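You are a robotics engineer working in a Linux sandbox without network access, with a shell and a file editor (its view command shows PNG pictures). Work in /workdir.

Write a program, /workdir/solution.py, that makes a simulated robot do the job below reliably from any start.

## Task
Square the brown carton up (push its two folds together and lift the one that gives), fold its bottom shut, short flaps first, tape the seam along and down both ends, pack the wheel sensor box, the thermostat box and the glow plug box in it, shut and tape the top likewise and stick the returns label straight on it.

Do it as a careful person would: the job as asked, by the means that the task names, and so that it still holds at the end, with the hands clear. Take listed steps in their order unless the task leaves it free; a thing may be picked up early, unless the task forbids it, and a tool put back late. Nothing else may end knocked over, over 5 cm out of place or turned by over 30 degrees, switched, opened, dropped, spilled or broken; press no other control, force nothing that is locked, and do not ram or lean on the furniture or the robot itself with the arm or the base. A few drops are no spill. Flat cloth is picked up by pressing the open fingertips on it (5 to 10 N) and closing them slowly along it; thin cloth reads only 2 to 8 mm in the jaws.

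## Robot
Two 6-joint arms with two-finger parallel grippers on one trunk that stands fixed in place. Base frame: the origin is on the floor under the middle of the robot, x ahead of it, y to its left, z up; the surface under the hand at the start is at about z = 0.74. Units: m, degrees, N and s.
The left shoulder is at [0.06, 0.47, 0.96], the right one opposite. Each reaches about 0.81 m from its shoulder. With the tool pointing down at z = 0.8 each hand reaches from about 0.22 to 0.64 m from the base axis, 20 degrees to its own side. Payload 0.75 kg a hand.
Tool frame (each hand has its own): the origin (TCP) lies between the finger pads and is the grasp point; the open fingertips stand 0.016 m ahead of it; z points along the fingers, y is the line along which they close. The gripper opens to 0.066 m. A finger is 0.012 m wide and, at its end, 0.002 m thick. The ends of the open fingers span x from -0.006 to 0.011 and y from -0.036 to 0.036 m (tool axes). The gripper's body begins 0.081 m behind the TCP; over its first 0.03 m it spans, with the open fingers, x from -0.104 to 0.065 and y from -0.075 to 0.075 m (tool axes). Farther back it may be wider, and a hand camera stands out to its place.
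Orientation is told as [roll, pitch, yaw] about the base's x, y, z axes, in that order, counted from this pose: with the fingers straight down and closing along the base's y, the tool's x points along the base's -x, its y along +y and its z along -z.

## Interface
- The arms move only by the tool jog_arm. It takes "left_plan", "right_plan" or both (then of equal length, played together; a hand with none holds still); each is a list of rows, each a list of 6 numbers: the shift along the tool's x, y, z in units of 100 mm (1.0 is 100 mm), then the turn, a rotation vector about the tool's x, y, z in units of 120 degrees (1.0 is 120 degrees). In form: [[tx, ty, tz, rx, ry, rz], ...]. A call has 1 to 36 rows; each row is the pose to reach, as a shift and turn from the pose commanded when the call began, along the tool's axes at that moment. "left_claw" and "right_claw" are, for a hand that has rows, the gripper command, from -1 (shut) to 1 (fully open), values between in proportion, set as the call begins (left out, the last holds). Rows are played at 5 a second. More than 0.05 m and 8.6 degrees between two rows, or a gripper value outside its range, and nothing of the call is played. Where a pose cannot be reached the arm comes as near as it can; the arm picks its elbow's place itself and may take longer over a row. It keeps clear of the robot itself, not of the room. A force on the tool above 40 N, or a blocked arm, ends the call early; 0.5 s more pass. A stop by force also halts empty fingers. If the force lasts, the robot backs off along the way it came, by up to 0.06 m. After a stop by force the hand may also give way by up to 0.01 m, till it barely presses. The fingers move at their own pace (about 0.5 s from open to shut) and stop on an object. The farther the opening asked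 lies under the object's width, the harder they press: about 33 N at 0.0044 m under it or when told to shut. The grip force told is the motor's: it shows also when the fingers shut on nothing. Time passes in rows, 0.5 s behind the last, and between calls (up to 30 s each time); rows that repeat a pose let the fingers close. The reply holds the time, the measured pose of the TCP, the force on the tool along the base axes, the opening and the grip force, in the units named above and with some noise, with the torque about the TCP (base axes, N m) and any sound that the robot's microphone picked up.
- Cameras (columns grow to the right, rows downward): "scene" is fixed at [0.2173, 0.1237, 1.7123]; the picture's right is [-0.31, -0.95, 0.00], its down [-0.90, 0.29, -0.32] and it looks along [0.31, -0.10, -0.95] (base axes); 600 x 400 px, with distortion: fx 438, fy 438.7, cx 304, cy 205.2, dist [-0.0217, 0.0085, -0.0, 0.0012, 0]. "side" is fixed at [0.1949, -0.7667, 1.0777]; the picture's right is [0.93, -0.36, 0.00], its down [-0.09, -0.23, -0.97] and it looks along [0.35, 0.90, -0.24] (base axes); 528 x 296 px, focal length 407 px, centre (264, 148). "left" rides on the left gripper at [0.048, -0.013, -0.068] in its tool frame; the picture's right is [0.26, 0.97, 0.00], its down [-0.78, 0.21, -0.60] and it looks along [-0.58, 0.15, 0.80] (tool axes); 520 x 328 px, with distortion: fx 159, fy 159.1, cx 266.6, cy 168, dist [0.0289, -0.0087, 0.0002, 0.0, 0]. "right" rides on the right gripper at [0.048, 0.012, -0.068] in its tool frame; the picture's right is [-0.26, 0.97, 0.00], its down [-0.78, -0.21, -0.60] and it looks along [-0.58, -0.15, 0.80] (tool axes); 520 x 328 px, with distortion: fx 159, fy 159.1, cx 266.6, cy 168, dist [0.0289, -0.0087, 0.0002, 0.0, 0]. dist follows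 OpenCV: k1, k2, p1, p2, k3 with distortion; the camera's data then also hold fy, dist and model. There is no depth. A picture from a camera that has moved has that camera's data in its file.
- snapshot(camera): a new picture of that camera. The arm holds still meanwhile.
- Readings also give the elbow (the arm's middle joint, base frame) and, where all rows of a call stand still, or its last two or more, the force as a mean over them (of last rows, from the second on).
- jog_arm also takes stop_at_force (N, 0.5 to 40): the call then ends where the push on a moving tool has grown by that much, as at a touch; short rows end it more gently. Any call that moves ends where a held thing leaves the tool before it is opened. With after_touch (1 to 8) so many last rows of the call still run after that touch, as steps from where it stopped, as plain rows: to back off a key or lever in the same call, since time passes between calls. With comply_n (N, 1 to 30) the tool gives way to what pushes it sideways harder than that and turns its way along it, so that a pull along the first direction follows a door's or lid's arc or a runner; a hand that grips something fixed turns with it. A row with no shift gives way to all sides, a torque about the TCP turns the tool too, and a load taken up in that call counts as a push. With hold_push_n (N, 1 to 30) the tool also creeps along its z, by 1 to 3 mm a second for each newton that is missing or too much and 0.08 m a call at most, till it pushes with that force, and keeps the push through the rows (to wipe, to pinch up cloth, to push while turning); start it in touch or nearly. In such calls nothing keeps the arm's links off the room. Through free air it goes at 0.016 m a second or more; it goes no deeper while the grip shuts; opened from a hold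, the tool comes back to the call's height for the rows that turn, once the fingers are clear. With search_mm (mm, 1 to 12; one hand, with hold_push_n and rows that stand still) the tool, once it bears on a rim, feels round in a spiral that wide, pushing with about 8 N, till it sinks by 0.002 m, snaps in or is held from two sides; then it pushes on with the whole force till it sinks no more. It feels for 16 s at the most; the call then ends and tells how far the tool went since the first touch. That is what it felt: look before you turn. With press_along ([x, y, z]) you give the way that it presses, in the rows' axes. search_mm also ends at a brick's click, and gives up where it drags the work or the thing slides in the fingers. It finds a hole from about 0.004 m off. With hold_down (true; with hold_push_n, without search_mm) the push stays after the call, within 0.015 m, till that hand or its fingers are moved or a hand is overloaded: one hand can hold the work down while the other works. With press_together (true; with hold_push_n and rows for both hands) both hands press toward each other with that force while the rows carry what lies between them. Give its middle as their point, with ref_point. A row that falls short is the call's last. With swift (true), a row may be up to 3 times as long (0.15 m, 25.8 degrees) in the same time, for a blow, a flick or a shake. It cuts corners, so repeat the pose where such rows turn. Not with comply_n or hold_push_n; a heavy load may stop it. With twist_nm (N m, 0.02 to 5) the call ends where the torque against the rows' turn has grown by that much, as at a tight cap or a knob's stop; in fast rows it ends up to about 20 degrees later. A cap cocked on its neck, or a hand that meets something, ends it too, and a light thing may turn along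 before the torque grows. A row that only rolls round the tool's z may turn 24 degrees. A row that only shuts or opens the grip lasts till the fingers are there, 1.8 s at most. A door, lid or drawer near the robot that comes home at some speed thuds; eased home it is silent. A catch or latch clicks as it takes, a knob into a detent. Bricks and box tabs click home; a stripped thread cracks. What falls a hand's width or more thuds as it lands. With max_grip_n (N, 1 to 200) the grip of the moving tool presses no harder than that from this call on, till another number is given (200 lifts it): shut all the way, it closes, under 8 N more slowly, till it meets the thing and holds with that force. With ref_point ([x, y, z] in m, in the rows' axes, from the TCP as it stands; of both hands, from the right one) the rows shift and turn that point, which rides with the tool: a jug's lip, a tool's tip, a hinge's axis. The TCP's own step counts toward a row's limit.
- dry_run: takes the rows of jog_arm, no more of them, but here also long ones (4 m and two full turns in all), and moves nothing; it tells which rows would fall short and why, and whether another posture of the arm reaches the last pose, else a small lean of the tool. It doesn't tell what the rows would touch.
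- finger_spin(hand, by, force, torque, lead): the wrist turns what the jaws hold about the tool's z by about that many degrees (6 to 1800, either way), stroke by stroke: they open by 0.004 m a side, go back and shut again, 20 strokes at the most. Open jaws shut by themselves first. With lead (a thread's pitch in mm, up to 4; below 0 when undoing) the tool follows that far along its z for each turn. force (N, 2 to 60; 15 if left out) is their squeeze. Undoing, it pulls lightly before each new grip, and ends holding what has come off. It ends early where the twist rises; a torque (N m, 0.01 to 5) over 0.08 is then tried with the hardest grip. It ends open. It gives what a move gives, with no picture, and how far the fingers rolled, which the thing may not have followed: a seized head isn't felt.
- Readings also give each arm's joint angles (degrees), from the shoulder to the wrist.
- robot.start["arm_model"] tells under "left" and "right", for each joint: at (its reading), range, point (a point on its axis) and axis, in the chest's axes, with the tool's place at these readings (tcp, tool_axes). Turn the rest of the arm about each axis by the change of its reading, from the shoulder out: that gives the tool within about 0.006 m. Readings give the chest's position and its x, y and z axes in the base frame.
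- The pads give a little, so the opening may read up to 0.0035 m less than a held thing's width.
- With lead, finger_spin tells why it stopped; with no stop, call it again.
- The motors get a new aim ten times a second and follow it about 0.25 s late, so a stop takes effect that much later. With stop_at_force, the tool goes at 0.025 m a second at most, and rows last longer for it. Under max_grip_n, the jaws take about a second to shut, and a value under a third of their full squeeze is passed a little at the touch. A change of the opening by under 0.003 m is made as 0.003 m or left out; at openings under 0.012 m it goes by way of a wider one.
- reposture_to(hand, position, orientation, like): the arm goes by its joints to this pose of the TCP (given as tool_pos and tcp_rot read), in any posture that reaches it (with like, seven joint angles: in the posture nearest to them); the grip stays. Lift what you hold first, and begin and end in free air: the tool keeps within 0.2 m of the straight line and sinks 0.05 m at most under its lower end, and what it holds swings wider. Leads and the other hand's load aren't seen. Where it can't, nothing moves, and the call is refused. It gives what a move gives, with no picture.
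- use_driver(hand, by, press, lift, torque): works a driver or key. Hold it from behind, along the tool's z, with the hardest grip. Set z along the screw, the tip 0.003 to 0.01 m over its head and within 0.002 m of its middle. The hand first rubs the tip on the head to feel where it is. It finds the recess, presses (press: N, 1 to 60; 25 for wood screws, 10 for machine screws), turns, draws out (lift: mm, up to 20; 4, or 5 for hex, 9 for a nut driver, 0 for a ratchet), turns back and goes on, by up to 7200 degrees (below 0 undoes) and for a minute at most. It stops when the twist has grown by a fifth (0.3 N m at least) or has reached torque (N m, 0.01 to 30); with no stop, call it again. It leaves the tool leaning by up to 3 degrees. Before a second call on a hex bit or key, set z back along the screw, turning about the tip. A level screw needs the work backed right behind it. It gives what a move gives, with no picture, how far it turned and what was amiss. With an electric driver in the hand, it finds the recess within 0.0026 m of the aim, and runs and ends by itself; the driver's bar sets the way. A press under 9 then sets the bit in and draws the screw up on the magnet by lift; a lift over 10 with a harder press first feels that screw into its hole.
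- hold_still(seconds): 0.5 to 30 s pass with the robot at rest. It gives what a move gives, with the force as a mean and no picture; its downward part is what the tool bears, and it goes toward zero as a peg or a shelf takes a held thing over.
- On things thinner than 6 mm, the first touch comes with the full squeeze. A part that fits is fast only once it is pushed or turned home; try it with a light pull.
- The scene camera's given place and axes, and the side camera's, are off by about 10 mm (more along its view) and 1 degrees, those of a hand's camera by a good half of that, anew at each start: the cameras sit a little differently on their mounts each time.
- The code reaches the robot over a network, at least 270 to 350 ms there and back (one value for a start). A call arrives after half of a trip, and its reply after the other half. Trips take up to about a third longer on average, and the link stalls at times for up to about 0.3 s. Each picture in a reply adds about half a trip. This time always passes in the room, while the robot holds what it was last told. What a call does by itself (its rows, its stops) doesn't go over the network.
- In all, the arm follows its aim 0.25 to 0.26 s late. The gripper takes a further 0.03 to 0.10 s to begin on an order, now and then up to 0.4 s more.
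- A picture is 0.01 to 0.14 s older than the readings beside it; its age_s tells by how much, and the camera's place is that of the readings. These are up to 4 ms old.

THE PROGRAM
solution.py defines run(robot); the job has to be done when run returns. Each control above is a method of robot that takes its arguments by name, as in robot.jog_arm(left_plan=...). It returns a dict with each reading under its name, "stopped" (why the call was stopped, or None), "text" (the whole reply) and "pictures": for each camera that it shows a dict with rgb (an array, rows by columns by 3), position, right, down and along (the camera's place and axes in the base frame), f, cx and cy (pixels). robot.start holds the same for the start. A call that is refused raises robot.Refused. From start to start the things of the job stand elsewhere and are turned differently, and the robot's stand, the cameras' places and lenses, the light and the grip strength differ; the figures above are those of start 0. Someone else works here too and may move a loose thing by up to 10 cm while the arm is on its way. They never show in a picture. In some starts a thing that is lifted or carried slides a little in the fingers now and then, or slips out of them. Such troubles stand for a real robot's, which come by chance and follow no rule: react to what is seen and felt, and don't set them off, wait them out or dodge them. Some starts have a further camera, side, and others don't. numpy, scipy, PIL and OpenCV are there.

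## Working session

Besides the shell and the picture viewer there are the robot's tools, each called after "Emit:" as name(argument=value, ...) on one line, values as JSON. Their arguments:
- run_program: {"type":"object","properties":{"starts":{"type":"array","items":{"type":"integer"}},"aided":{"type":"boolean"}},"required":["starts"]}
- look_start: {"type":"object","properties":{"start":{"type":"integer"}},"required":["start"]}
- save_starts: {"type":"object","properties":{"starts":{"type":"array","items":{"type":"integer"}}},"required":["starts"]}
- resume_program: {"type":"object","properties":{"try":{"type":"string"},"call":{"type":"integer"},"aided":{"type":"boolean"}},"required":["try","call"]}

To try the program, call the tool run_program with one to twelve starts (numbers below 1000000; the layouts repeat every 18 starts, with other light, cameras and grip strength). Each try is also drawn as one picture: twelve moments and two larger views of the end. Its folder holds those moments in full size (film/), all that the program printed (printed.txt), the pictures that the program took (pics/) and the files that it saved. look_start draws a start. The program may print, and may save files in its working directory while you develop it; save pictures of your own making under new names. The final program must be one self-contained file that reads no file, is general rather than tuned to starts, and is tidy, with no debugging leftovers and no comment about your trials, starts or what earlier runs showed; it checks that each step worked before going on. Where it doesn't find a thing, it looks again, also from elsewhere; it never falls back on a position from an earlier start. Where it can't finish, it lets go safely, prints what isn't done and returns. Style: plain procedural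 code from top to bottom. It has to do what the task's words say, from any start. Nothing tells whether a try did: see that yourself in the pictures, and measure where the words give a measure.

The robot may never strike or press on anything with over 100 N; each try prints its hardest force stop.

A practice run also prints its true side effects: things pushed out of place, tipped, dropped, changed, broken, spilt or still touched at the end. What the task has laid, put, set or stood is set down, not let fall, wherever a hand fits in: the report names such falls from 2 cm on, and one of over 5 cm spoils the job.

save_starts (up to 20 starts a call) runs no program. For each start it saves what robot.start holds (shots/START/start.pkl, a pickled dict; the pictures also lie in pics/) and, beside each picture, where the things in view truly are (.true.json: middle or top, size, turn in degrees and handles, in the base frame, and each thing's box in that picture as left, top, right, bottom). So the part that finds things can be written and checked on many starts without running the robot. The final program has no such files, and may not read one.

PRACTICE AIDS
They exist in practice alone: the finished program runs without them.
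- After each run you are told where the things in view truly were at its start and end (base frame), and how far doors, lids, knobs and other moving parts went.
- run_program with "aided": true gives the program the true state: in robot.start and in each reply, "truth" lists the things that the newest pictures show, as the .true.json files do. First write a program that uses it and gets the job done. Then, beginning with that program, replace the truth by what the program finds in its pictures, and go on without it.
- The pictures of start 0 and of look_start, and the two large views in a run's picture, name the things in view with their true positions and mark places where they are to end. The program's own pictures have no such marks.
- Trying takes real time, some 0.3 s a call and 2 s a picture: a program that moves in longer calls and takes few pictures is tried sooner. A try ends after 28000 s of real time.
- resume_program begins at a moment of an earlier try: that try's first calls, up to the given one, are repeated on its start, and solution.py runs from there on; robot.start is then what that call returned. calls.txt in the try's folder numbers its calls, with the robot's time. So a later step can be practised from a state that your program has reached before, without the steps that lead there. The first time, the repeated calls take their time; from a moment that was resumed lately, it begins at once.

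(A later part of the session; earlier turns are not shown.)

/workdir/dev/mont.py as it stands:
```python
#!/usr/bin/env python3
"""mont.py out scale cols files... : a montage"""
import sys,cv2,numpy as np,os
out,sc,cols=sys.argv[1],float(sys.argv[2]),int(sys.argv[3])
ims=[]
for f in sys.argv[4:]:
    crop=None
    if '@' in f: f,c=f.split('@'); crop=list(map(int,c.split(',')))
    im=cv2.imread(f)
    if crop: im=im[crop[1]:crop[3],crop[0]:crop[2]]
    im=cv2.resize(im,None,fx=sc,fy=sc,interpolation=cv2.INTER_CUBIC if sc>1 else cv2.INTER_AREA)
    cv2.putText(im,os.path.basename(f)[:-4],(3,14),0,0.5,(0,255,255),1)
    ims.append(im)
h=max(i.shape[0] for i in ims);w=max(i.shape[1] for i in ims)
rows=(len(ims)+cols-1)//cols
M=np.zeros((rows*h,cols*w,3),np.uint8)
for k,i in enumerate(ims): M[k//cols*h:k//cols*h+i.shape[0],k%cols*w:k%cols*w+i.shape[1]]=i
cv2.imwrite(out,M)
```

```bash
cd /workdir; cat dev/lib.py; cat solution.py; ls runs runs/011_start0
```

```text
"""development library (not part of the final program)"""
import numpy as np, cv2, time, pickle, os
from scipy.spatial.transform import Rotation as Rot
np.set_printoptions(precision=4,suppress=True,linewidth=200)
DOWN=np.diag([-1.,1,-1])
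SIDE={'left':1,'right':-1}
X,Y,Z=np.eye(3)
TABLE=0.74
def V(*a): return np.array(a,float)
def unit(v): v=np.asarray(v,float); return v/np.linalg.norm(v)
def rot(axis,deg): return Rot.from_rotvec(unit(axis)*np.radians(deg)).as_matrix()
def ori(rpy): return Rot.from_euler('xyz',rpy,degrees=True).as_matrix()@DOWN
def rpy(R): return Rot.from_matrix(R@DOWN).as_euler('xyz',degrees=True)
def frame(z,y=None,x=None):
    z=unit(z)
    if y is not None:
        x=unit(np.cross(y,z))
    else:
        x=unit(x-z*np.dot(x,z))
    return np.c_[x,np.cross(z,x),z]
def aim(az,down,roll=0):
    """tool pointing along azimuth az, `down` degrees below level, rolled about its z"""
    return rot(Z,az)@rot(Y,down-90)@DOWN@rot(Z,roll)
LO=V(-175,-104,2,-175,-105,-175);HI=V(175,70,178,175,126,175)
L1=np.hypot(.3,.05955);A1=np.degrees(np.arctan2(.05955,.3));L2=.3;L3=.1997
def fk(h,q,all=False):
    s=-SIDE[h]
    p=V(.06,.47*SIDE[h],.96);R=rot(Z,s*q[0])@rot(Y,q[1])
    pts=[p,p];ax=[s*Z,R[:,1]]
    p=p+R@V(.05955,0,.3);R=R@rot(Y,q[2]-90);pts.append(p);ax.append(R[:,1])
    p=p+R@V(L2,0,0);R=R@rot(X,s*q[3]);pts.append(p);ax.append(s*R[:,0])
    R=R@rot(Y,q[4]);pts.append(p);ax.append(R[:,1])
    R=R@rot(X,s*q[5]);pts.append(p);ax.append(s*R[:,0])
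    p=p+R@V(L3,0,0);R=R@rot(Y,90)
    if all:
        J=np.array([np.r_[np.cross(a,p-o),a] for a,o in zip(ax,pts)]).T
        return p,R,J,pts
    return p,R
def ik(h,p,R,flip=False):
    s=-SIDE[h]
    w=p-L3*R[:,2]-V(.06,.47*SIDE[h],.96)
    d=np.linalg.norm(w)
    if d>L1+L2: return None
    yaw=np.degrees(np.arctan2(w[1],w[0]))
    bend=np.degrees(np.arccos((d*d-L1*L1-L2*L2)/(2*L1*L2)))
    a=np.degrees(np.arccos(w[2]/d)-np.arccos((d*d+L1*L1-L2*L2)/(2*L1*d)))
    q1=a-A1;q2=bend+A1
    M=(rot(Z,yaw)@rot(Y,q1+q2-90)).T@R@rot(Y,-90)
    e=Rot.from_matrix(M).as_euler('XYX',degrees=True)
    if flip: e=V(e[0]-180*np.sign(e[0]),-e[1],e[2]-180*np.sign(e[2]))
    return V(s*yaw,q1,q2,s*e[0],e[1],s*e[2])
def joints(r,h): return np.delete(r[h+'_joint angles'],2)

class S: pass
def init(robot,cmd=None):
    S.robot=robot;S.r=robot.start;S.log=[];S.n=0
    S.cmd={h:meas(h) for h in SIDE}
    if cmd: S.cmd.update(cmd)
    S.truth={}; S.pics=[]
    note(robot.start)
def note(r):
    for t in r.get('truth',[]): S.truth[t['name']]=t
    S.seen=[t['name'] for t in r.get('truth',[])]
def meas(h): return V(*S.r[h+'_tool_pos']),ori(S.r[h+'_tcp_rot'])
def force(h): return V(*S.r[h+'_contact_force'])
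def between(a,b,t):
    return a[0]+(b[0]-a[0])*t, a[1]@Rot.from_rotvec(Rot.from_matrix(a[1].T@b[1]).as_rotvec()*t).as_matrix()
def angle(A,B): return np.degrees(Rot.from_matrix(A.T@B).magnitude())
def status(hs):
    o=f"[{S.n}] t={S.r['time_s']:.0f}"
    for h in hs:
        p,R=meas(h);c=S.cmd[h]
        o+=f" | {h[0]} p={p} e={np.round((p-c[0])*1000,1)} a={angle(R,c[1]):.1f} F={force(h)} o={S.r[h+'_opening']:.4f}"
    print(o)
def move(left=None,right=None,step=0.03,turn=8,hold=0,quiet=False,**kw):
    """left/right: a pose (p,R) or a list of poses; None entries keep the last"""
    way={h:(w if isinstance(w,list) else [w]) for h,w in(('left',left),('right',right)) if w is not None}
    for h in SIDE:
        if h+'_claw' in kw and h not in way: way[h]=[S.cmd[h]]
    m=max(len(w) for w in way.values())
    cur={h:S.cmd[h] for h in way};rows={h:[] for h in way}
    for i in range(m):
        nx={}
        for h,w in way.items():
            p,R=w[min(i,len(w)-1)]
            nx[h]=(cur[h][0] if p is None else np.asarray(p,float),cur[h][1] if R is None else R)
        n=max(max(np.linalg.norm(nx[h][0]-cur[h][0])/step,angle(nx[h][1],cur[h][1])/turn) for h in way)
        n=max(1,int(np.ceil(n-1e-6)))
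        for h in way: rows[h]+=[between(cur[h],nx[h],(k+1)/n) for k in range(n)]
        cur=nx
    for h in way: rows[h]+=[cur[h]]*hold
    N=len(next(iter(rows.values())))
    for a in range(0,N,36):
        args=dict(kw)
        for h in way:
            p0,R0=S.cmd[h]
            args[h+'_plan']=[[float(v) for v in np.r_[R0.T@(p-p0)*10,Rot.from_matrix(R0.T@R).as_rotvec(degrees=True)/120]] for p,R in rows[h][a:a+36]]
        r=S.robot.jog_arm(**args);S.r=r;S.n+=1;note(r)
        extra=[l for l in r['text'].split('\n') if not l.startswith(('time_s','left_','right_','chest','left joints','right joints'))]
        short=any('out of reach' in l for l in extra)
        for h in way:
            S.cmd[h]=meas(h) if (r['stopped'] or short) else rows[h][a:a+36][-1]
        S.log.append(dict(n=S.n,cmd=dict(S.cmd),r={k:v for k,v in r.items() if k not in('pictures',)},kw=kw))
        if not quiet or extra: status(way)
        if extra: print('    ',extra)
        if r['stopped'] or short: return False
    return True
def repost(h,p,R,flip=False):
    q=ik(h,np.asarray(p,float),R,flip)
    r=S.robot.reposture_to(hand=h,position=[float(v) for v in p],orientation=[float(v) for v in rpy(R)],like=[float(v) for v in np.insert(q,2,0)])
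    S.r=r;S.n+=1;note(r);S.cmd[h]=(np.asarray(p,float),R)
    S.log.append(dict(n=S.n,cmd=dict(S.cmd),r={k:v for k,v in r.items() if k not in('pictures',)},kw={}))
    status([h])
    if r['stopped']: print('    ',r['stopped'])
def snap(*cams,tag=None):
    out=[]
    for c in cams:
        r=S.robot.snapshot(camera=c);S.n+=1;note(r)
        p=r['pictures'][c];out.append(p)
        name=f"s{S.n:03d}_{c}"+(f"_{tag}" if tag else "")
        cv2.imwrite(name+'.png',p['rgb'][:,:,::-1])
        pickle.dump(dict(pic=p,truth=r.get('truth'),r={k:v for k,v in S.r.items() if k!='pictures'},cmd=dict(S.cmd)),open(name+'.pkl','wb'))
        S.log.append(dict(n=S.n,cmd=dict(S.cmd),r={k:v for k,v in S.r.items() if k not in('pictures',)},kw={'snap':c}))
    return out[0]
def wait(s):
    r=S.robot.hold_still(seconds=s);S.r=r;S.n+=1;note(r)
    S.log.append(dict(n=S.n,cmd=dict(S.cmd),r={k:v for k,v in r.items() if k not in('pictures',)},kw={'wait':s}))
def done(): pickle.dump(S.log,open('log.pkl','wb'))
def resume(robot,run,n):
    log=pickle.load(open(f'/workdir/runs/{run}/log.pkl','rb'))
    e=[l for l in log if l['n']<=n]
    start=robot.start
    if 'left_tool_pos' not in start: start.update({k:v for k,v in e[-1]['r'].items() if k not in start})
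    init(robot,e[-1]['cmd']);S.n=n;S.log=e
def carton():
    o=''
    for n in sorted(S.seen):
        t=S.truth[n]
        if n=='brown carton': o+=f" C={t['centre']} yaw={t['yaw']} tilt={t['tilt']}"
        elif n=='brown carton inside': o+=f" in={t['top']},{t['yaw']}"
        elif n.startswith('brown carton'): o+=' '+''.join(w[0] for w in n.split()[2:])+f"={t.get('now')}"
    print('   carton:',o)
CAM={'left':V(.048,-.013,-.068),'right':V(.048,.012,-.068)}
def campose(h,c,R): return (np.asarray(c)-R@CAM[h],R)
def margin(q): return -999 if q is None else min(np.min(q-LO),np.min(HI-q))
def goto(h,p,R,flip=None,**kw):
    """free move by joints, played as rows"""
    p=np.asarray(p,float)
    qa=joints(S.r,h)
    q0=min((q for q in (ik(h,*S.cmd[h],f) for f in(False,True)) if q is not None),key=lambda q:np.abs(q-qa).sum(),default=qa)
    q1=ik(h,p,R,(qa[4]<0) if flip is None else flip)
    if margin(q1)<0: print('!!! goto out of range',h,p,q1)
    if q1[4]*qa[4]<0:
        return repost(h,p,R,q1[4]<0)
    n=int(np.abs(q1-q0).max()/7)+1
    return move(**{h:[fk(h,q0+(q1-q0)*(i+1)/n) for i in range(n)]},step=.045,**kw)
def ray(pic,uv):
    K=np.array([[pic['f'],0,pic['cx']],[0,pic.get('fy',pic['f']),pic['cy']],[0,0,1]])
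    uv=np.asarray(uv,float)
    n=cv2.undistortPoints(uv.reshape(-1,1,2),K,np.asarray(pic.get('dist',np.zeros(5)),float)).reshape(uv.shape)
    return n[...,:1]*pic['right']+n[...,1:]*pic['down']+pic['along']
def onplane(pic,uv,z):
    d=ray(pic,uv); return pic['position']+d*((z-pic['position'][2])/d[...,2:])
def project(pic,P):
    d=np.asarray(P,float)-pic['position'];z=d@pic['along']
    x=d@pic['right']/z;y=d@pic['down']/z
    k1,k2,p1,p2,k3=pic.get('dist',np.zeros(5));r=np.minimum(x*x+y*y,5);g=1+k1*r+k2*r*r
    return np.stack([(x*g+2*p1*x*y+p2*(r+2*x*x))*pic['f']+pic['cx'],(y*g+p1*(r+2*y*y)+2*p2*x*y)*pic.get('fy',pic['f'])+pic['cy']],-1)
def topview(pic,z,x0,x1,y0,y1,res,grid=0.02):
    xs=np.arange(x1,x0,-res);ys=np.arange(y1,y0,-res)
    P=np.stack(np.broadcast_arrays(xs[:,None],ys[None],z),-1)
    uv=project(pic,P).astype(np.float32)
    im=cv2.remap(pic['rgb'],uv[...,0],uv[...,1],cv2.INTER_CUBIC)[:,:,::-1].copy()
    if grid:
        for x in np.arange(np.ceil(x0/grid),x1/grid)*grid:
            r=int(round((x1-x)/res));cv2.putText(im,f'{x:.2f}',(0,r),0,.35,(0,255,255),1)
            for y in np.arange(np.ceil(y0/grid),y1/grid)*grid:
                c=int(round((y1-y)/res));cv2.circle(im,(c,r),1,(0,255,255),-1);cv2.putText(im,f'{y:.2f}',(c-14,10),0,.3,(0,255,255),1)
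    return im
def tip(p,R,y=0.,x=0.):
    """pose that puts the fingertip (at tool y) at p"""
    return (np.asarray(p,float)-R@V(x,y,.016),R)

# ---- compensated layer
def slack(h,q):
    p,R,J,pts=fk(h,q,True)
    ms=[(1,.8,(pts[1]+pts[2])/2),(2,.8,(pts[2]+pts[4])/2),(4,1.,pts[4]+R[:,2]*.08)]
    if S.load.get(h): ms.append((5,S.load[h][0],p+R@S.load[h][1]))
    g=V(*[sum(m*9.8*np.cross(J[3:,j],c-pts[j])[2] for k,m,c in ms if j<=k) for j in range(6)])
    return g*V(0,.18,.08,.5,.35,.5),V(.19,.54,.14,.2,.25,.2)+np.abs(g)*V(0,.075,.075,.1,.15,0)
def nearik(h,pose,q):
    c=[x for x in(ik(h,*pose,f) for f in(False,True)) if x is not None]
    if not c: raise ValueError(f'{h} out of reach {pose[0]} {rpy(pose[1])}')
    c=[x+360*np.round((q-x)/360) for x in c]
    return min(c,key=lambda x:np.abs(x-q).sum())
def adopt(h):
    q=nearik(h,meas(h),joints(S.r,h));b,w=slack(h,q)
    S.q[h]=q;S.s[h]=np.clip((nearik(h,S.cmd[h],q)-q-b)/w,-1,1)
def pose(h): return fk(h,S.q[h])
def begin(robot,run=None,n=None):
    S.load={};S.q={};S.s={}
    if run:
        resume(robot,run,n)
        st=[l for l in S.log if 'q' in l][-1];S.q,S.s,S.load=dict(st['q']),dict(st['s']),dict(st['load'])
    else:
        init(robot)
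        for h in SIDE: jump(h,V(.35,.3*SIDE[h],1.0),aim(0,90))
def keep(): S.log[-1].update(q=dict(S.q),s=dict(S.s),load=dict(S.load))
def jump(h,p,R,flip=False):
    repost(h,p,R,flip);adopt(h);keep()
def contact(h):
    q=S.q[h];p,R,J,pts=fk(h,q,True);b,w=slack(h,q)
    Jw=np.array([np.cross(J[3:,j],pts[4]-pts[j]) for j in range(3)])
    return force(h)+np.linalg.solve(Jw,S.s[h][:3]*V(.17,.55+(w[1]-.54)*1.4,.88)+V(0,b[1]*.25,0))
def stat(hs):
    o=f"[{S.n}]"
    for h in hs:
        p,R=meas(h);c=pose(h)
        o+=f" {h[0]} p={p.round(3)} e={np.round((p-c[0])*1000,1)} a={angle(R,c[1]):.1f} F={contact(h).round(0)} o={S.r[h+'_opening']*1000:.1f}"
    print(' '.join(o.split()).replace('[ ','[').replace('. ',' ').replace('.]',']'))
def go(left=None,right=None,step=0.03,turn=6,hold=0,quiet=False,joint=False,**kw):
    way={h:(w if isinstance(w,list) else [w]) for h,w in(('left',left),('right',right)) if w is not None}
    for h in SIDE:
        if h+'_claw' in kw and h not in way: way[h]=[pose(h)]
    m=max(len(w) for w in way.values())
    cur={h:pose(h) for h in way};Q={h:[S.q[h]] for h in way}
    for i in range(m):
        nx={}
        for h,w in way.items():
            p,R=w[min(i,len(w)-1)]
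            nx[h]=(cur[h][0] if p is None else np.asarray(p,float),cur[h][1] if R is None else R)
        n=max(max(np.linalg.norm(nx[h][0]-cur[h][0])/step,angle(nx[h][1],cur[h][1])/turn) for h in way)
        if joint:
            ends={h:ik(h,*nx[h],Q[h][-1][4]<0) for h in way}
            n=max([n*1.2]+[np.abs(ends[h]-Q[h][-1]).max()/turn for h in way])
        n=max(1,int(np.ceil(n-1e-6)))
        for h in way:
            q0=Q[h][-1]
            for k in range(n): Q[h].append(q0+(ends[h]-q0)*(k+1)/n if joint else nearik(h,between(cur[h],nx[h],(k+1)/n),Q[h][-1]))
        cur=nx
    rows={}
    for h in way:
        Q[h]+=[Q[h][-1]]*hold;s=S.s[h];rows[h]=[]
        worst=min(Q[h],key=margin)
        if margin(worst)<1: print('!!! joint limit',h,worst)
        for a,q in zip(Q[h],Q[h][1:]):
            s=np.clip(s+(q-a)/.08,-1,1);b,w=slack(h,q)
            rows[h].append((q,s,fk(h,q+b+s*w)))
    N=len(next(iter(rows.values())))
    for a in range(0,N,36):
        args=dict(kw)
        for h in way:
            p0,R0=S.cmd[h]
            args[h+'_plan']=[[float(v) for v in np.r_[R0.T@(p-p0)*10,Rot.from_matrix(R0.T@R).as_rotvec(degrees=True)/120]] for _,_,(p,R) in rows[h][a:a+36]]
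        r=S.robot.jog_arm(**args);S.r=r;S.n+=1;note(r)
        extra=[l for l in r['text'].split('\n') if not l.startswith(('time_s','left_','right_','chest','left joints','right joints','stops so far'))]
        short=any('out of reach' in l for l in extra)
        for h in way:
            part=rows[h][a:a+36]
            if r['stopped'] and "row's line" in r['text']:
                line=[S.cmd[h]]+[x[2] for x in part]
                S.cmd[h]=min((between(u,v,t) for u,v in zip(line,line[1:]) for t in np.linspace(0,1,41)),key=lambda c:np.linalg.norm(c[0]-meas(h)[0]));adopt(h)
            elif r['stopped'] or short: S.cmd[h]=meas(h);adopt(h)
            else: S.q[h],S.s[h],S.cmd[h]=part[-1]
        S.log.append(dict(n=S.n,cmd=dict(S.cmd),r={k:v for k,v in r.items() if k not in('pictures',)},kw=kw));keep()
        if (not quiet and a+36>=N) or extra: stat(way)
        if extra: print('    ',[e[:150] for e in extra])
        if r['stopped'] or short: return False
    return True
def shift(h,d): p,R=pose(h); return (p+np.asarray(d,float),R)
import sys; sys.path.insert(0,'/workdir/dev')
from lib import *
def run(robot):
    begin(robot)
    # camera just in front of the bench edge, near bench height
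    for h,ys in (('left',(.18,.02)),('right',(-.22,-.06))):
        R=aim(0,75)
        go(**{h:campose(h,V(.205,ys[0],.90),R)},joint=True,quiet=True)
        for y in ys:
            go(**{h:campose(h,V(.205,y,.765),R)},quiet=True);snap(h)
        go(**{h:campose(h,V(.205,y,.9),R)},quiet=True)
        go(**{h:campose(h,V(.30,ys[0],.9),aim(0,35))},quiet=True,joint=True)
        go(**{h:campose(h,V(.305,ys[0],.775),aim(0,35))},quiet=True,step=.015);snap(h)
        go(**{h:campose(h,V(.30,ys[0],.9),aim(0,35))},quiet=True)
        go(**{h:(V(.35,.3*SIDE[h],1.0),aim(0,90))},joint=True,quiet=True)
    done()
runs:
002_start0
003_start0
004_start0
005_start0
006_start0
007_start0
008_start0
008_start1
008_start4
009_start0
010_start0
011_start0

runs/011_start0:
calls.txt
film
film.png
log.pkl
pics
printed.txt
s005_left.pkl
s005_left.png
s007_left.pkl
s007_left.png
s011_left.pkl
s011_left.png
s016_right.pkl
s016_right.png
s018_right.pkl
s018_right.png
s022_right.pkl
s022_right.png
solution.py
```

View /workdir/start0/pics/000_scene.png

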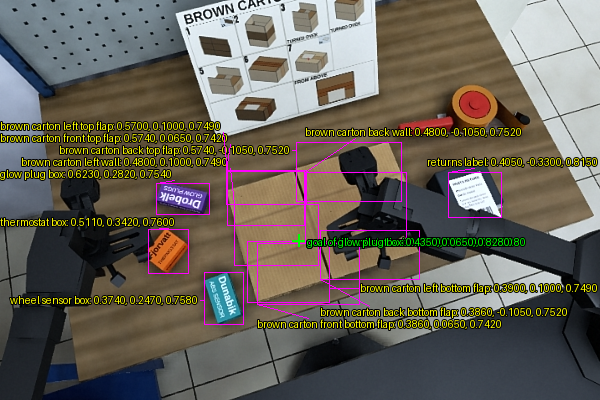

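```bash
cd /workdir; python3 dev/mont.py v/a.png 1.5 2 runs/011_start0/s005_left.png runs/011_start0/s007_left.png runs/011_start0/s011_left.png runs/011_start0/s016_right.png runs/011_start0/s018_right.png runs/011_start0/s022_right.png; cat runs/011_start0/printed.txt | head -30; cat start0/pics/000_scene.json | head -60; ls start0/pics; cat shots/0/pics/*scene*.true.json | head -150
```

```text
[1] t=1 | l p=[0.3519 0.3008 0.9906] e=[ 1.9  0.8 -9.4] a=1.5 F=[ 5.8 -2.8  1.2] o=0.0661
[2] t=4 | r p=[ 0.3507 -0.299   0.9894] e=[  0.7   1.  -10.6] a=2.1 F=[6.6 4.8 1.3] o=0.0661
{"position": [0.2173, 0.1237, 1.7123], "right": [-0.3069, -0.9517, 0.0], "down": [-0.9002, 0.2903, -0.3247], "along": [0.309, -0.0996, -0.9458], "f": 438.0, "cx": 304.0, "cy": 205.2, "fy": 438.7, "dist": [-0.0217, 0.0085, -0.0, 0.0012, 0], "model": "radial", "age_s": 0.089}000_left.json
000_left.png
000_right.json
000_right.png
000_scene.json
000_scene.png
000_side.json
000_side.png
{"time_s": 0.0, "things": [{"name": "brown carton", "centre": [0.48, 0.065, 0.742], "size": [0.24, 0.101, 0.004], "yaw": -90.0, "tilt": 0, "foot_top_z": [0.74, 0.743]}, {"name": "wheel sensor box", "centre": [0.374, 0.247, 0.758], "size": [0.095, 0.052, 0.036], "yaw": -176.0, "tilt": 0, "foot_top_z": [0.74, 0.776], "box": [204, 272, 243, 324]}, {"name": "brown carton inside", "top": [0.435, 0.065, 0.828], "size": [0.228, 0.158], "yaw": -90.0}, {"name": "thermostat box", "centre": [0.511, 0.342, 0.76], "size": [0.075, 0.055, 0.04], "yaw": -53.0, "tilt": 0, "foot_top_z": [0.74, 0.78], "box": [148, 229, 188, 273]}, {"name": "glow plug box", "centre": [0.623, 0.282, 0.754], "size": [0.11, 0.046, 0.028], "yaw": 59.0, "tilt": 0, "foot_top_z": [0.74, 0.768], "box": [156, 183, 209, 214]}, {"name": "returns label", "centre": [0.405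, -0.33, 0.815], "size": [0.076, 0.114, 0.0], "yaw": -90.0, "tilt": 0, "foot_top_z": [0.814, 0.816], "box": [448, 172, 501, 217]}, {"name": "brown carton back bottom flap", "centre": [0.386, -0.105, 0.752], "handles": [[0.351, -0.144, 0.752]], "moves": "turns", "axis": [0.0, -1.0, 0.0], "pivot": [0.429, -0.105, 0.752], "now": 0.0, "shut_open": [90.0, 0.0], "box": [320, 230, 419, 279]}, {"name": "brown carton right bottom flap", "centre": [0.39, -0.14, 0.745], "handles": [[0.355, -0.113, 0.744]], "moves": "turns", "axis": [0.0, 1.0, -0.03], "pivot": [0.433, -0.14, 0.745], "now": -0.0, "shut_open": [90.0, 0.0]}, {"name": "brown carton front bottom flap", "centre": [0.386, 0.065, 0.742], "handles": [[0.351, 0.104, 0.742]], "moves": "turns", "axis": [0.0, 1.0, 0.0], "pivot": [0.429, 0.065, 0.742], "now": 0.0, "shut_open": [90.0, 0.0], "box": [257, 243, 359, 304]}, {"name": "brown carton back wall", "centre": [0.48, -0.105, 0.752], "moves": "turns", "axis": [-1.0, 0.0, 0.0], "pivot": [0.48, -0.225, 0.75], "now": 178.0, "shut_open": [90.0, 0.0], "box": [305, 172, 406, 243]}, {"name": "brown carton left bottom flap", "centre": [0.39, 0.1, 0.749], "handles": [[0.355, 0.073, 0.75]], "moves": "turns", "axis": [0.0, -1.0, 0.03], "pivot": [0.433, 0.1, 0.749], "now": 0.0, "shut_open": [90.0, 0.0], "box": [247, 241, 329, 302]}, {"name": "brown carton left wall", "centre": [0.48, 0.1, 0.749], "moves": "turns", "axis": [-1.0, 0.0, 0.0], "pivot": [0.48, 0.015, 0.75], "now": 2.0, "shut_open": [90.0, 0.0], "box": [234, 204, 318, 265]}, {"name": "brown carton back top flap", "centre": [0.574, -0.105, 0.752], "handles": [[0.609, -0.105, 0.752]], "moves": "turns", "axis": [0.0, 1.0, 0.0], "pivot": [0.531, -0.105, 0.752], "now": 0.0, "shut_open": [90.0, 0.0], "box": [296, 142, 401, 201]}, {"name":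 "brown carton right top flap", "centre": [0.57, -0.14, 0.745], "handles": [[0.605, -0.14, 0.745]], "moves": "turns", "axis": [0.0, -1.0, 0.03], "pivot": [0.527, -0.14, 0.745], "now": -0.0, "shut_open": [90.0, 0.0]}, {"name": "brown carton front top flap", "centre": [0.574, 0.065, 0.742], "handles": [[0.609, 0.065, 0.742]], "moves": "turns", "axis": [0.0, -1.0, 0.0], "pivot": [0.531, 0.065, 0.742], "now": 0.0, "shut_open": [90.0, 0.0], "box": [226, 170, 306, 204]}, {"name": "brown carton left top flap", "centre": [0.57, 0.1, 0.749], "handles": [[0.605, 0.1, 0.749]], "moves": "turns", "axis": [0.0, 1.0, -0.03], "pivot": [0.527, 0.1, 0.749], "now": 0.0, "shut_open": [90.0, 0.0], "box": [227, 171, 304, 225]}]}
```

View /workdir/v/a.png

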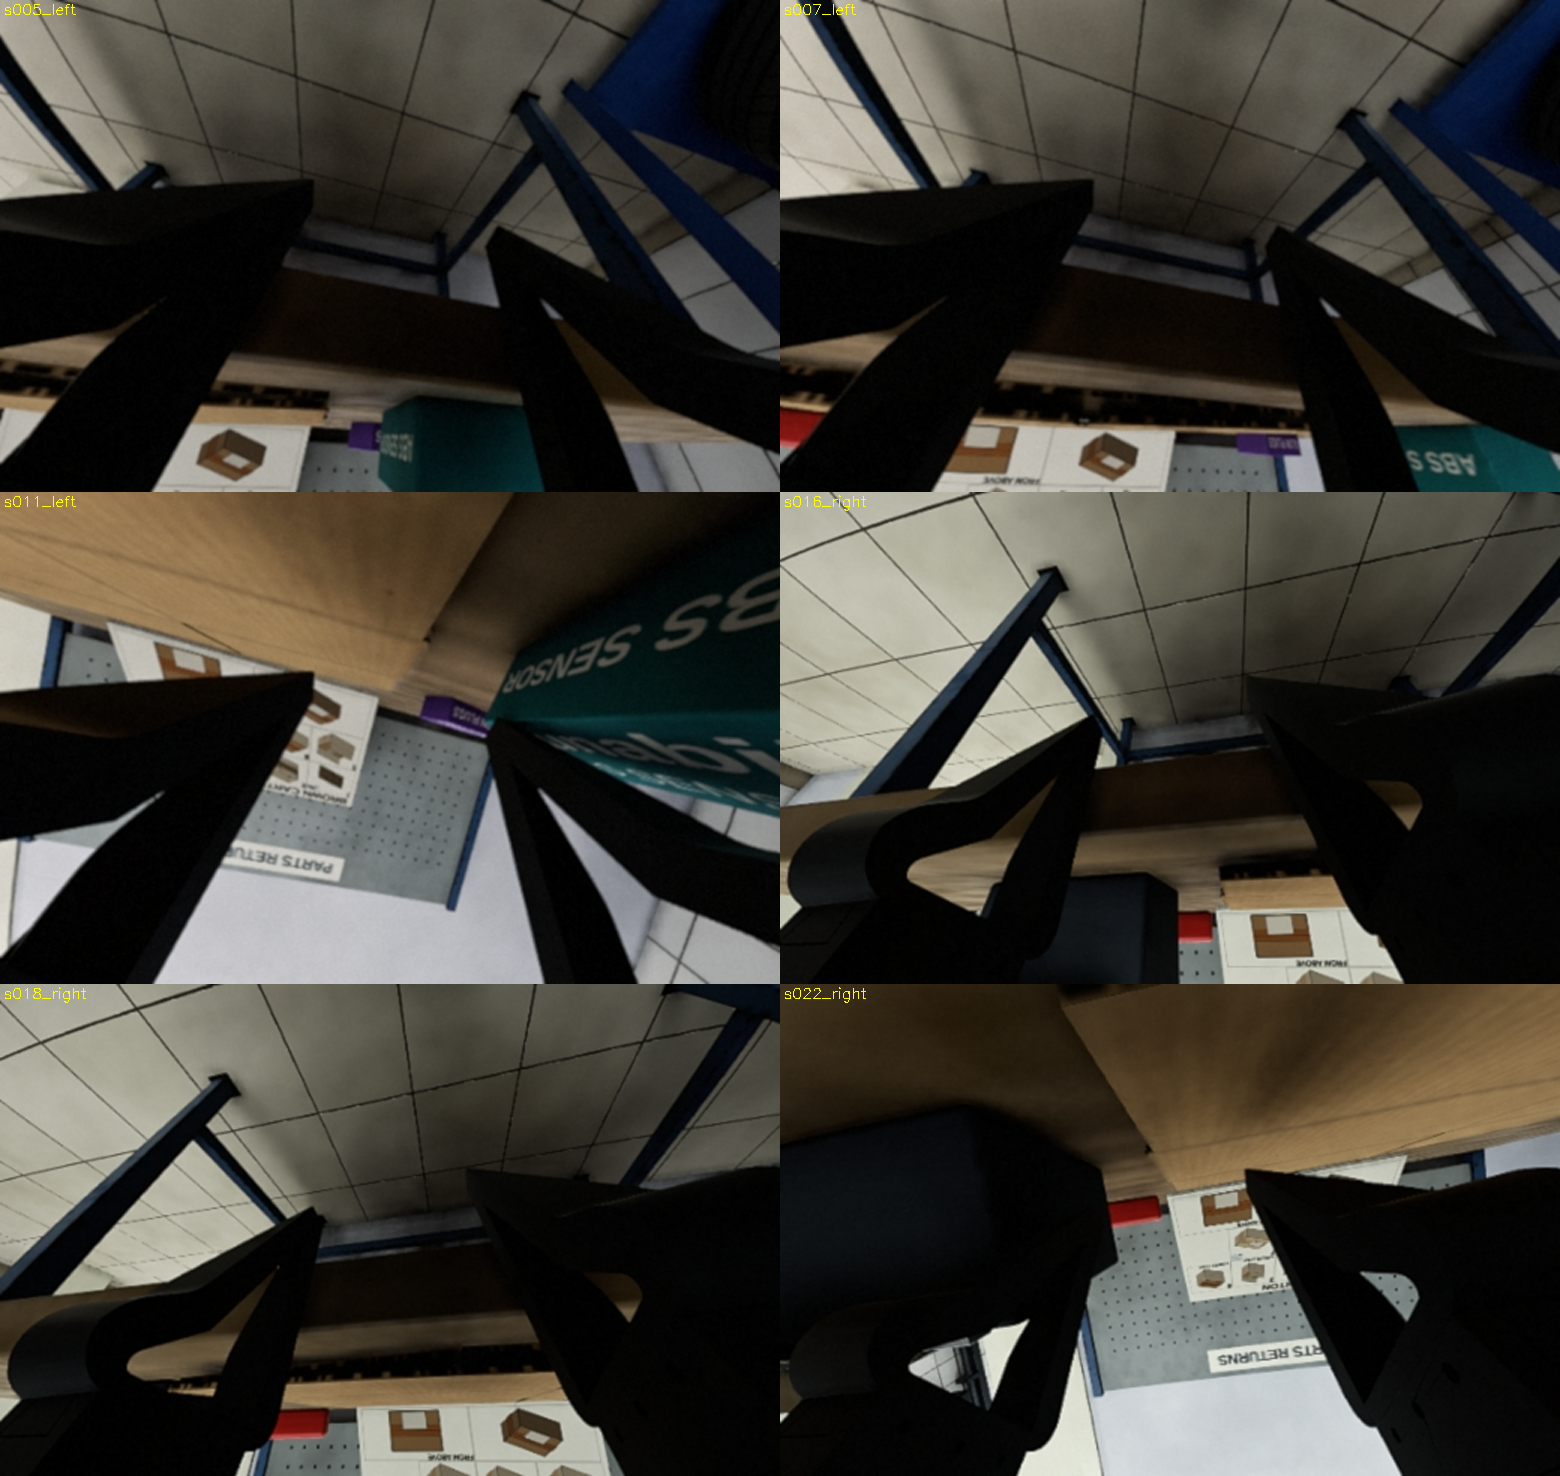

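```bash
cd /workdir; cat runs/006_start0/solution.py; cat dev/camfit.py; cat dev/mont.py
```

```text
import sys; sys.path.insert(0,'/workdir/dev')
from lib import *
def run(robot):
    resume(robot,'005_start0',20)
    RL=aim(0,90)
    RR=rot(X,20)@aim(0,90)
    move(left=tip(V(.49,.185,.735),RL),right=tip(V(.505,-.235,.738),RR,-.033),step=.005)
    move(right=tip(V(.50,-.20,.738),RR,-.033),step=.005);snap('side','right');carton()
    def arc(a,t):
        return tip(V(.49,-.055+.015-.16*np.cos(np.radians(a)),.738+.16*np.sin(np.radians(a))),rot(X,t)@aim(0,90),-.033)
    for a,t in[(10,20),(25,20),(45,25),(70,35),(90,45)]:
        move(right=arc(a,t),step=.01);snap('side');carton()
    snap('scene','right')
    p,R=S.cmd['right']
    move(right=(p+V(0,-.04,0),R),step=.01);snap('side');carton()
    wait(10);snap('side');carton()
    done()
import sys; sys.path.insert(0,'/workdir/dev')
from lib import *
from scipy.optimize import least_squares
from scipy.ndimage import map_coordinates
def moved(pic,x):
    R=Rot.from_rotvec(x[3:]).as_matrix();q=dict(pic)
    q['position']=pic['position']+x[:3]
    for k in('right','down','along'): q[k]=R@pic[k]
    return q
def poly(P): P=np.array(P,float); return [(P[i],P[(i+1)%len(P)]) for i in range(len(P))]
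def boxsil(t,cam):
    R=rot(Z,t['yaw']);c=V(*t['centre']);s=V(*t['size'])/2;l=R.T@(cam-c);out=[]
    for k in range(3):
        i,j=(k+1)%3,(k+2)%3
        for a in(1,-1):
            for b in(1,-1):
                if (a*l[i]>s[i])!=(b*l[j]>s[j]):
                    p=np.zeros(3);p[i]=a*s[i];p[j]=b*s[j];d=np.eye(3)[k]*s[k]
                    out.append((c+R@(p-d),c+R@(p+d)))
    return out
def model(T,cam):
    E=[]
    E+=[(V(.344,-.222,.753),V(.344,.012,.753)),(V(.616,-.222,.753),V(.616,.012,.753)),(V(.344,-.222,.753),V(.43,-.222,.753)),(V(.53,-.222,.753),V(.616,-.222,.753)),(V(.43,-.225,.753),V(.53,-.225,.753))]
    E+=[(V(.344,.1,.743),V(.344,.182,.743)),(V(.612,.018,.753),V(.612,.182,.747)),(V(.344,.182,.747),V(.43,.182,.747)),(V(.53,.182,.747),V(.616,.182,.747)),(V(.43,.185,.747),V(.53,.185,.747))]
    for n in('wheel sensor box','thermostat box','glow plug box'): E+=boxsil(T[n],cam)
    E+=poly([(.348,-.368,.815),(.348,-.292,.815),(.462,-.292,.815),(.462,-.368,.815)])
    E+=[(V(.7525,-.25,.741),V(.7525,.17,.741))]
    return E
def samples(E,ds=.008):
    P=[];D=[]
    for a,b in E:
        n=max(2,int(np.linalg.norm(b-a)/ds))
        for t in (np.arange(n)+.5)/n: P.append(a+(b-a)*t);D.append(unit(b-a))
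    return np.array(P),np.array(D)
def fit(pic,E,mask=None,x0=None,Ws=(14,10,6,4,3,3)):
    lab=cv2.GaussianBlur(cv2.cvtColor(pic['rgb'],cv2.COLOR_RGB2LAB).astype(np.float32),(0,0),.8)
    P,D=samples(E);x=np.zeros(6) if x0 is None else x0;H,W=lab.shape[:2]
    for w in Ws:
        c=moved(pic,x);uv=project(c,P);t=project(c,P+D*.001)-uv;n=t[:,::-1]*[1,-1];n/=np.linalg.norm(n,axis=1)[:,None]
        ok=((P-c['position'])@c['along']>.03)&(uv[:,0]>3)&(uv[:,0]<W-4)&(uv[:,1]>3)&(uv[:,1]<H-4)
        s=np.arange(-w,w+.1,.5);pts=uv[:,None]+n[:,None]*s[None,:,None]
        prof=np.stack([map_coordinates(lab[...,k],[pts[...,1],pts[...,0]],order=1,mode='nearest') for k in range(3)],-1)
        g=np.linalg.norm(np.gradient(prof,axis=1)*[1,2,2],axis=2)
        if mask is not None:
            m=map_coordinates(mask.astype(np.uint8),[pts[...,1],pts[...,0]],order=0,mode='nearest')>0
            ok&=~m[:,len(s)//2];g[m]=0
        k=g.argmax(1);ok&=g.max(1)>2
        tgt=uv+n*s[k][:,None]
        f=lambda x:np.r_[((project(moved(pic,x),P[ok])-tgt[ok])*n[ok]).sum(1),x[:3]/.02,x[3:]/.1]
        r=least_squares(f,x,loss='cauchy',f_scale=max(.7,w/5),x_scale=.01);x=r.x
    cov=np.linalg.inv(r.jac.T@r.jac)
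    return x,np.mean(np.abs(r.fun[:-6])<1),np.sqrt(np.diag(cov))
def draw(pic,E,im=None,col=(0,255,0),sc=1):
    if im is None: im=cv2.resize(pic['rgb'][:,:,::-1],None,fx=sc,fy=sc,interpolation=cv2.INTER_CUBIC)
    P,_=samples(E,.004);P=P[(P-pic['position'])@pic['along']>.03]
    for u,v in (project(pic,P)+.5)*sc-.5:
        if 0<=u<im.shape[1]-1 and 0<=v<im.shape[0]-1: im[int(round(v)),int(round(u))]=col
    return im
if __name__=='__main__':
    import glob
    for run in sys.argv[1:]:
        T={}
        for f in glob.glob(f'runs/{run}/s*.pkl'):
            for t in pickle.load(open(f,'rb'))['truth']: T[t['name']]=t
        d=pickle.load(open(glob.glob(f'runs/{run}/s*scene.pkl')[0],'rb'))
        x,g,sd=fit(d['pic'],model(T,d['pic']['position']));print(run,'scene',(x[:3]*1000).round(1),np.degrees(x[3:]).round(2),round(g,2))
        out={};ims=[]
        for h in SIDE:
            ds=[pickle.load(open(f,'rb')) for f in sorted(glob.glob(f'runs/{run}/s*_{h}.pkl'))]
            mask=cv2.dilate((np.percentile([d['pic']['rgb'].max(2) for d in ds],85,axis=0)<60).astype(np.uint8),np.ones((9,9)))>0
            out[h]=[]
            for d in ds:
                pic=d['pic'];E=model(T,pic['position'])
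                R=ori(d['r'][h+'_tcp_rot'])
                x,g,sd=max((fit(pic,E,mask,np.r_[0,0,0,R[:,2]*a]) for a in(0,.06,-.06)),key=lambda t:t[1])
                out[h].append((d['r'],{k:v for k,v in pic.items() if k!='rgb'},x,g,sd))
                ims.append(draw(moved(pic,x),E,draw(pic,E,col=(0,0,255))))
        pickle.dump(out,open(f'runs/{run}/camfit.pk','wb'))
        cv2.imwrite('v/a.png',np.vstack([np.hstack(ims[i:i+3]) for i in (0,3,16,19)]))
#!/usr/bin/env python3
"""mont.py out scale cols files... : a montage"""
import sys,cv2,numpy as np,os
out,sc,cols=sys.argv[1],float(sys.argv[2]),int(sys.argv[3])
ims=[]
for f in sys.argv[4:]:
    crop=None
    if '@' in f: f,c=f.split('@'); crop=list(map(int,c.split(',')))
    im=cv2.imread(f)
    if crop: im=im[crop[1]:crop[3],crop[0]:crop[2]]
    im=cv2.resize(im,None,fx=sc,fy=sc,interpolation=cv2.INTER_CUBIC if sc>1 else cv2.INTER_AREA)
    cv2.putText(im,os.path.basename(f)[:-4],(3,14),0,0.5,(0,255,255),1)
    ims.append(im)
h=max(i.shape[0] for i in ims);w=max(i.shape[1] for i in ims)
rows=(len(ims)+cols-1)//cols
M=np.zeros((rows*h,cols*w,3),np.uint8)
for k,i in enumerate(ims): M[k//cols*h:k//cols*h+i.shape[0],k%cols*w:k%cols*w+i.shape[1]]=i
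cv2.imwrite(out,M)
```

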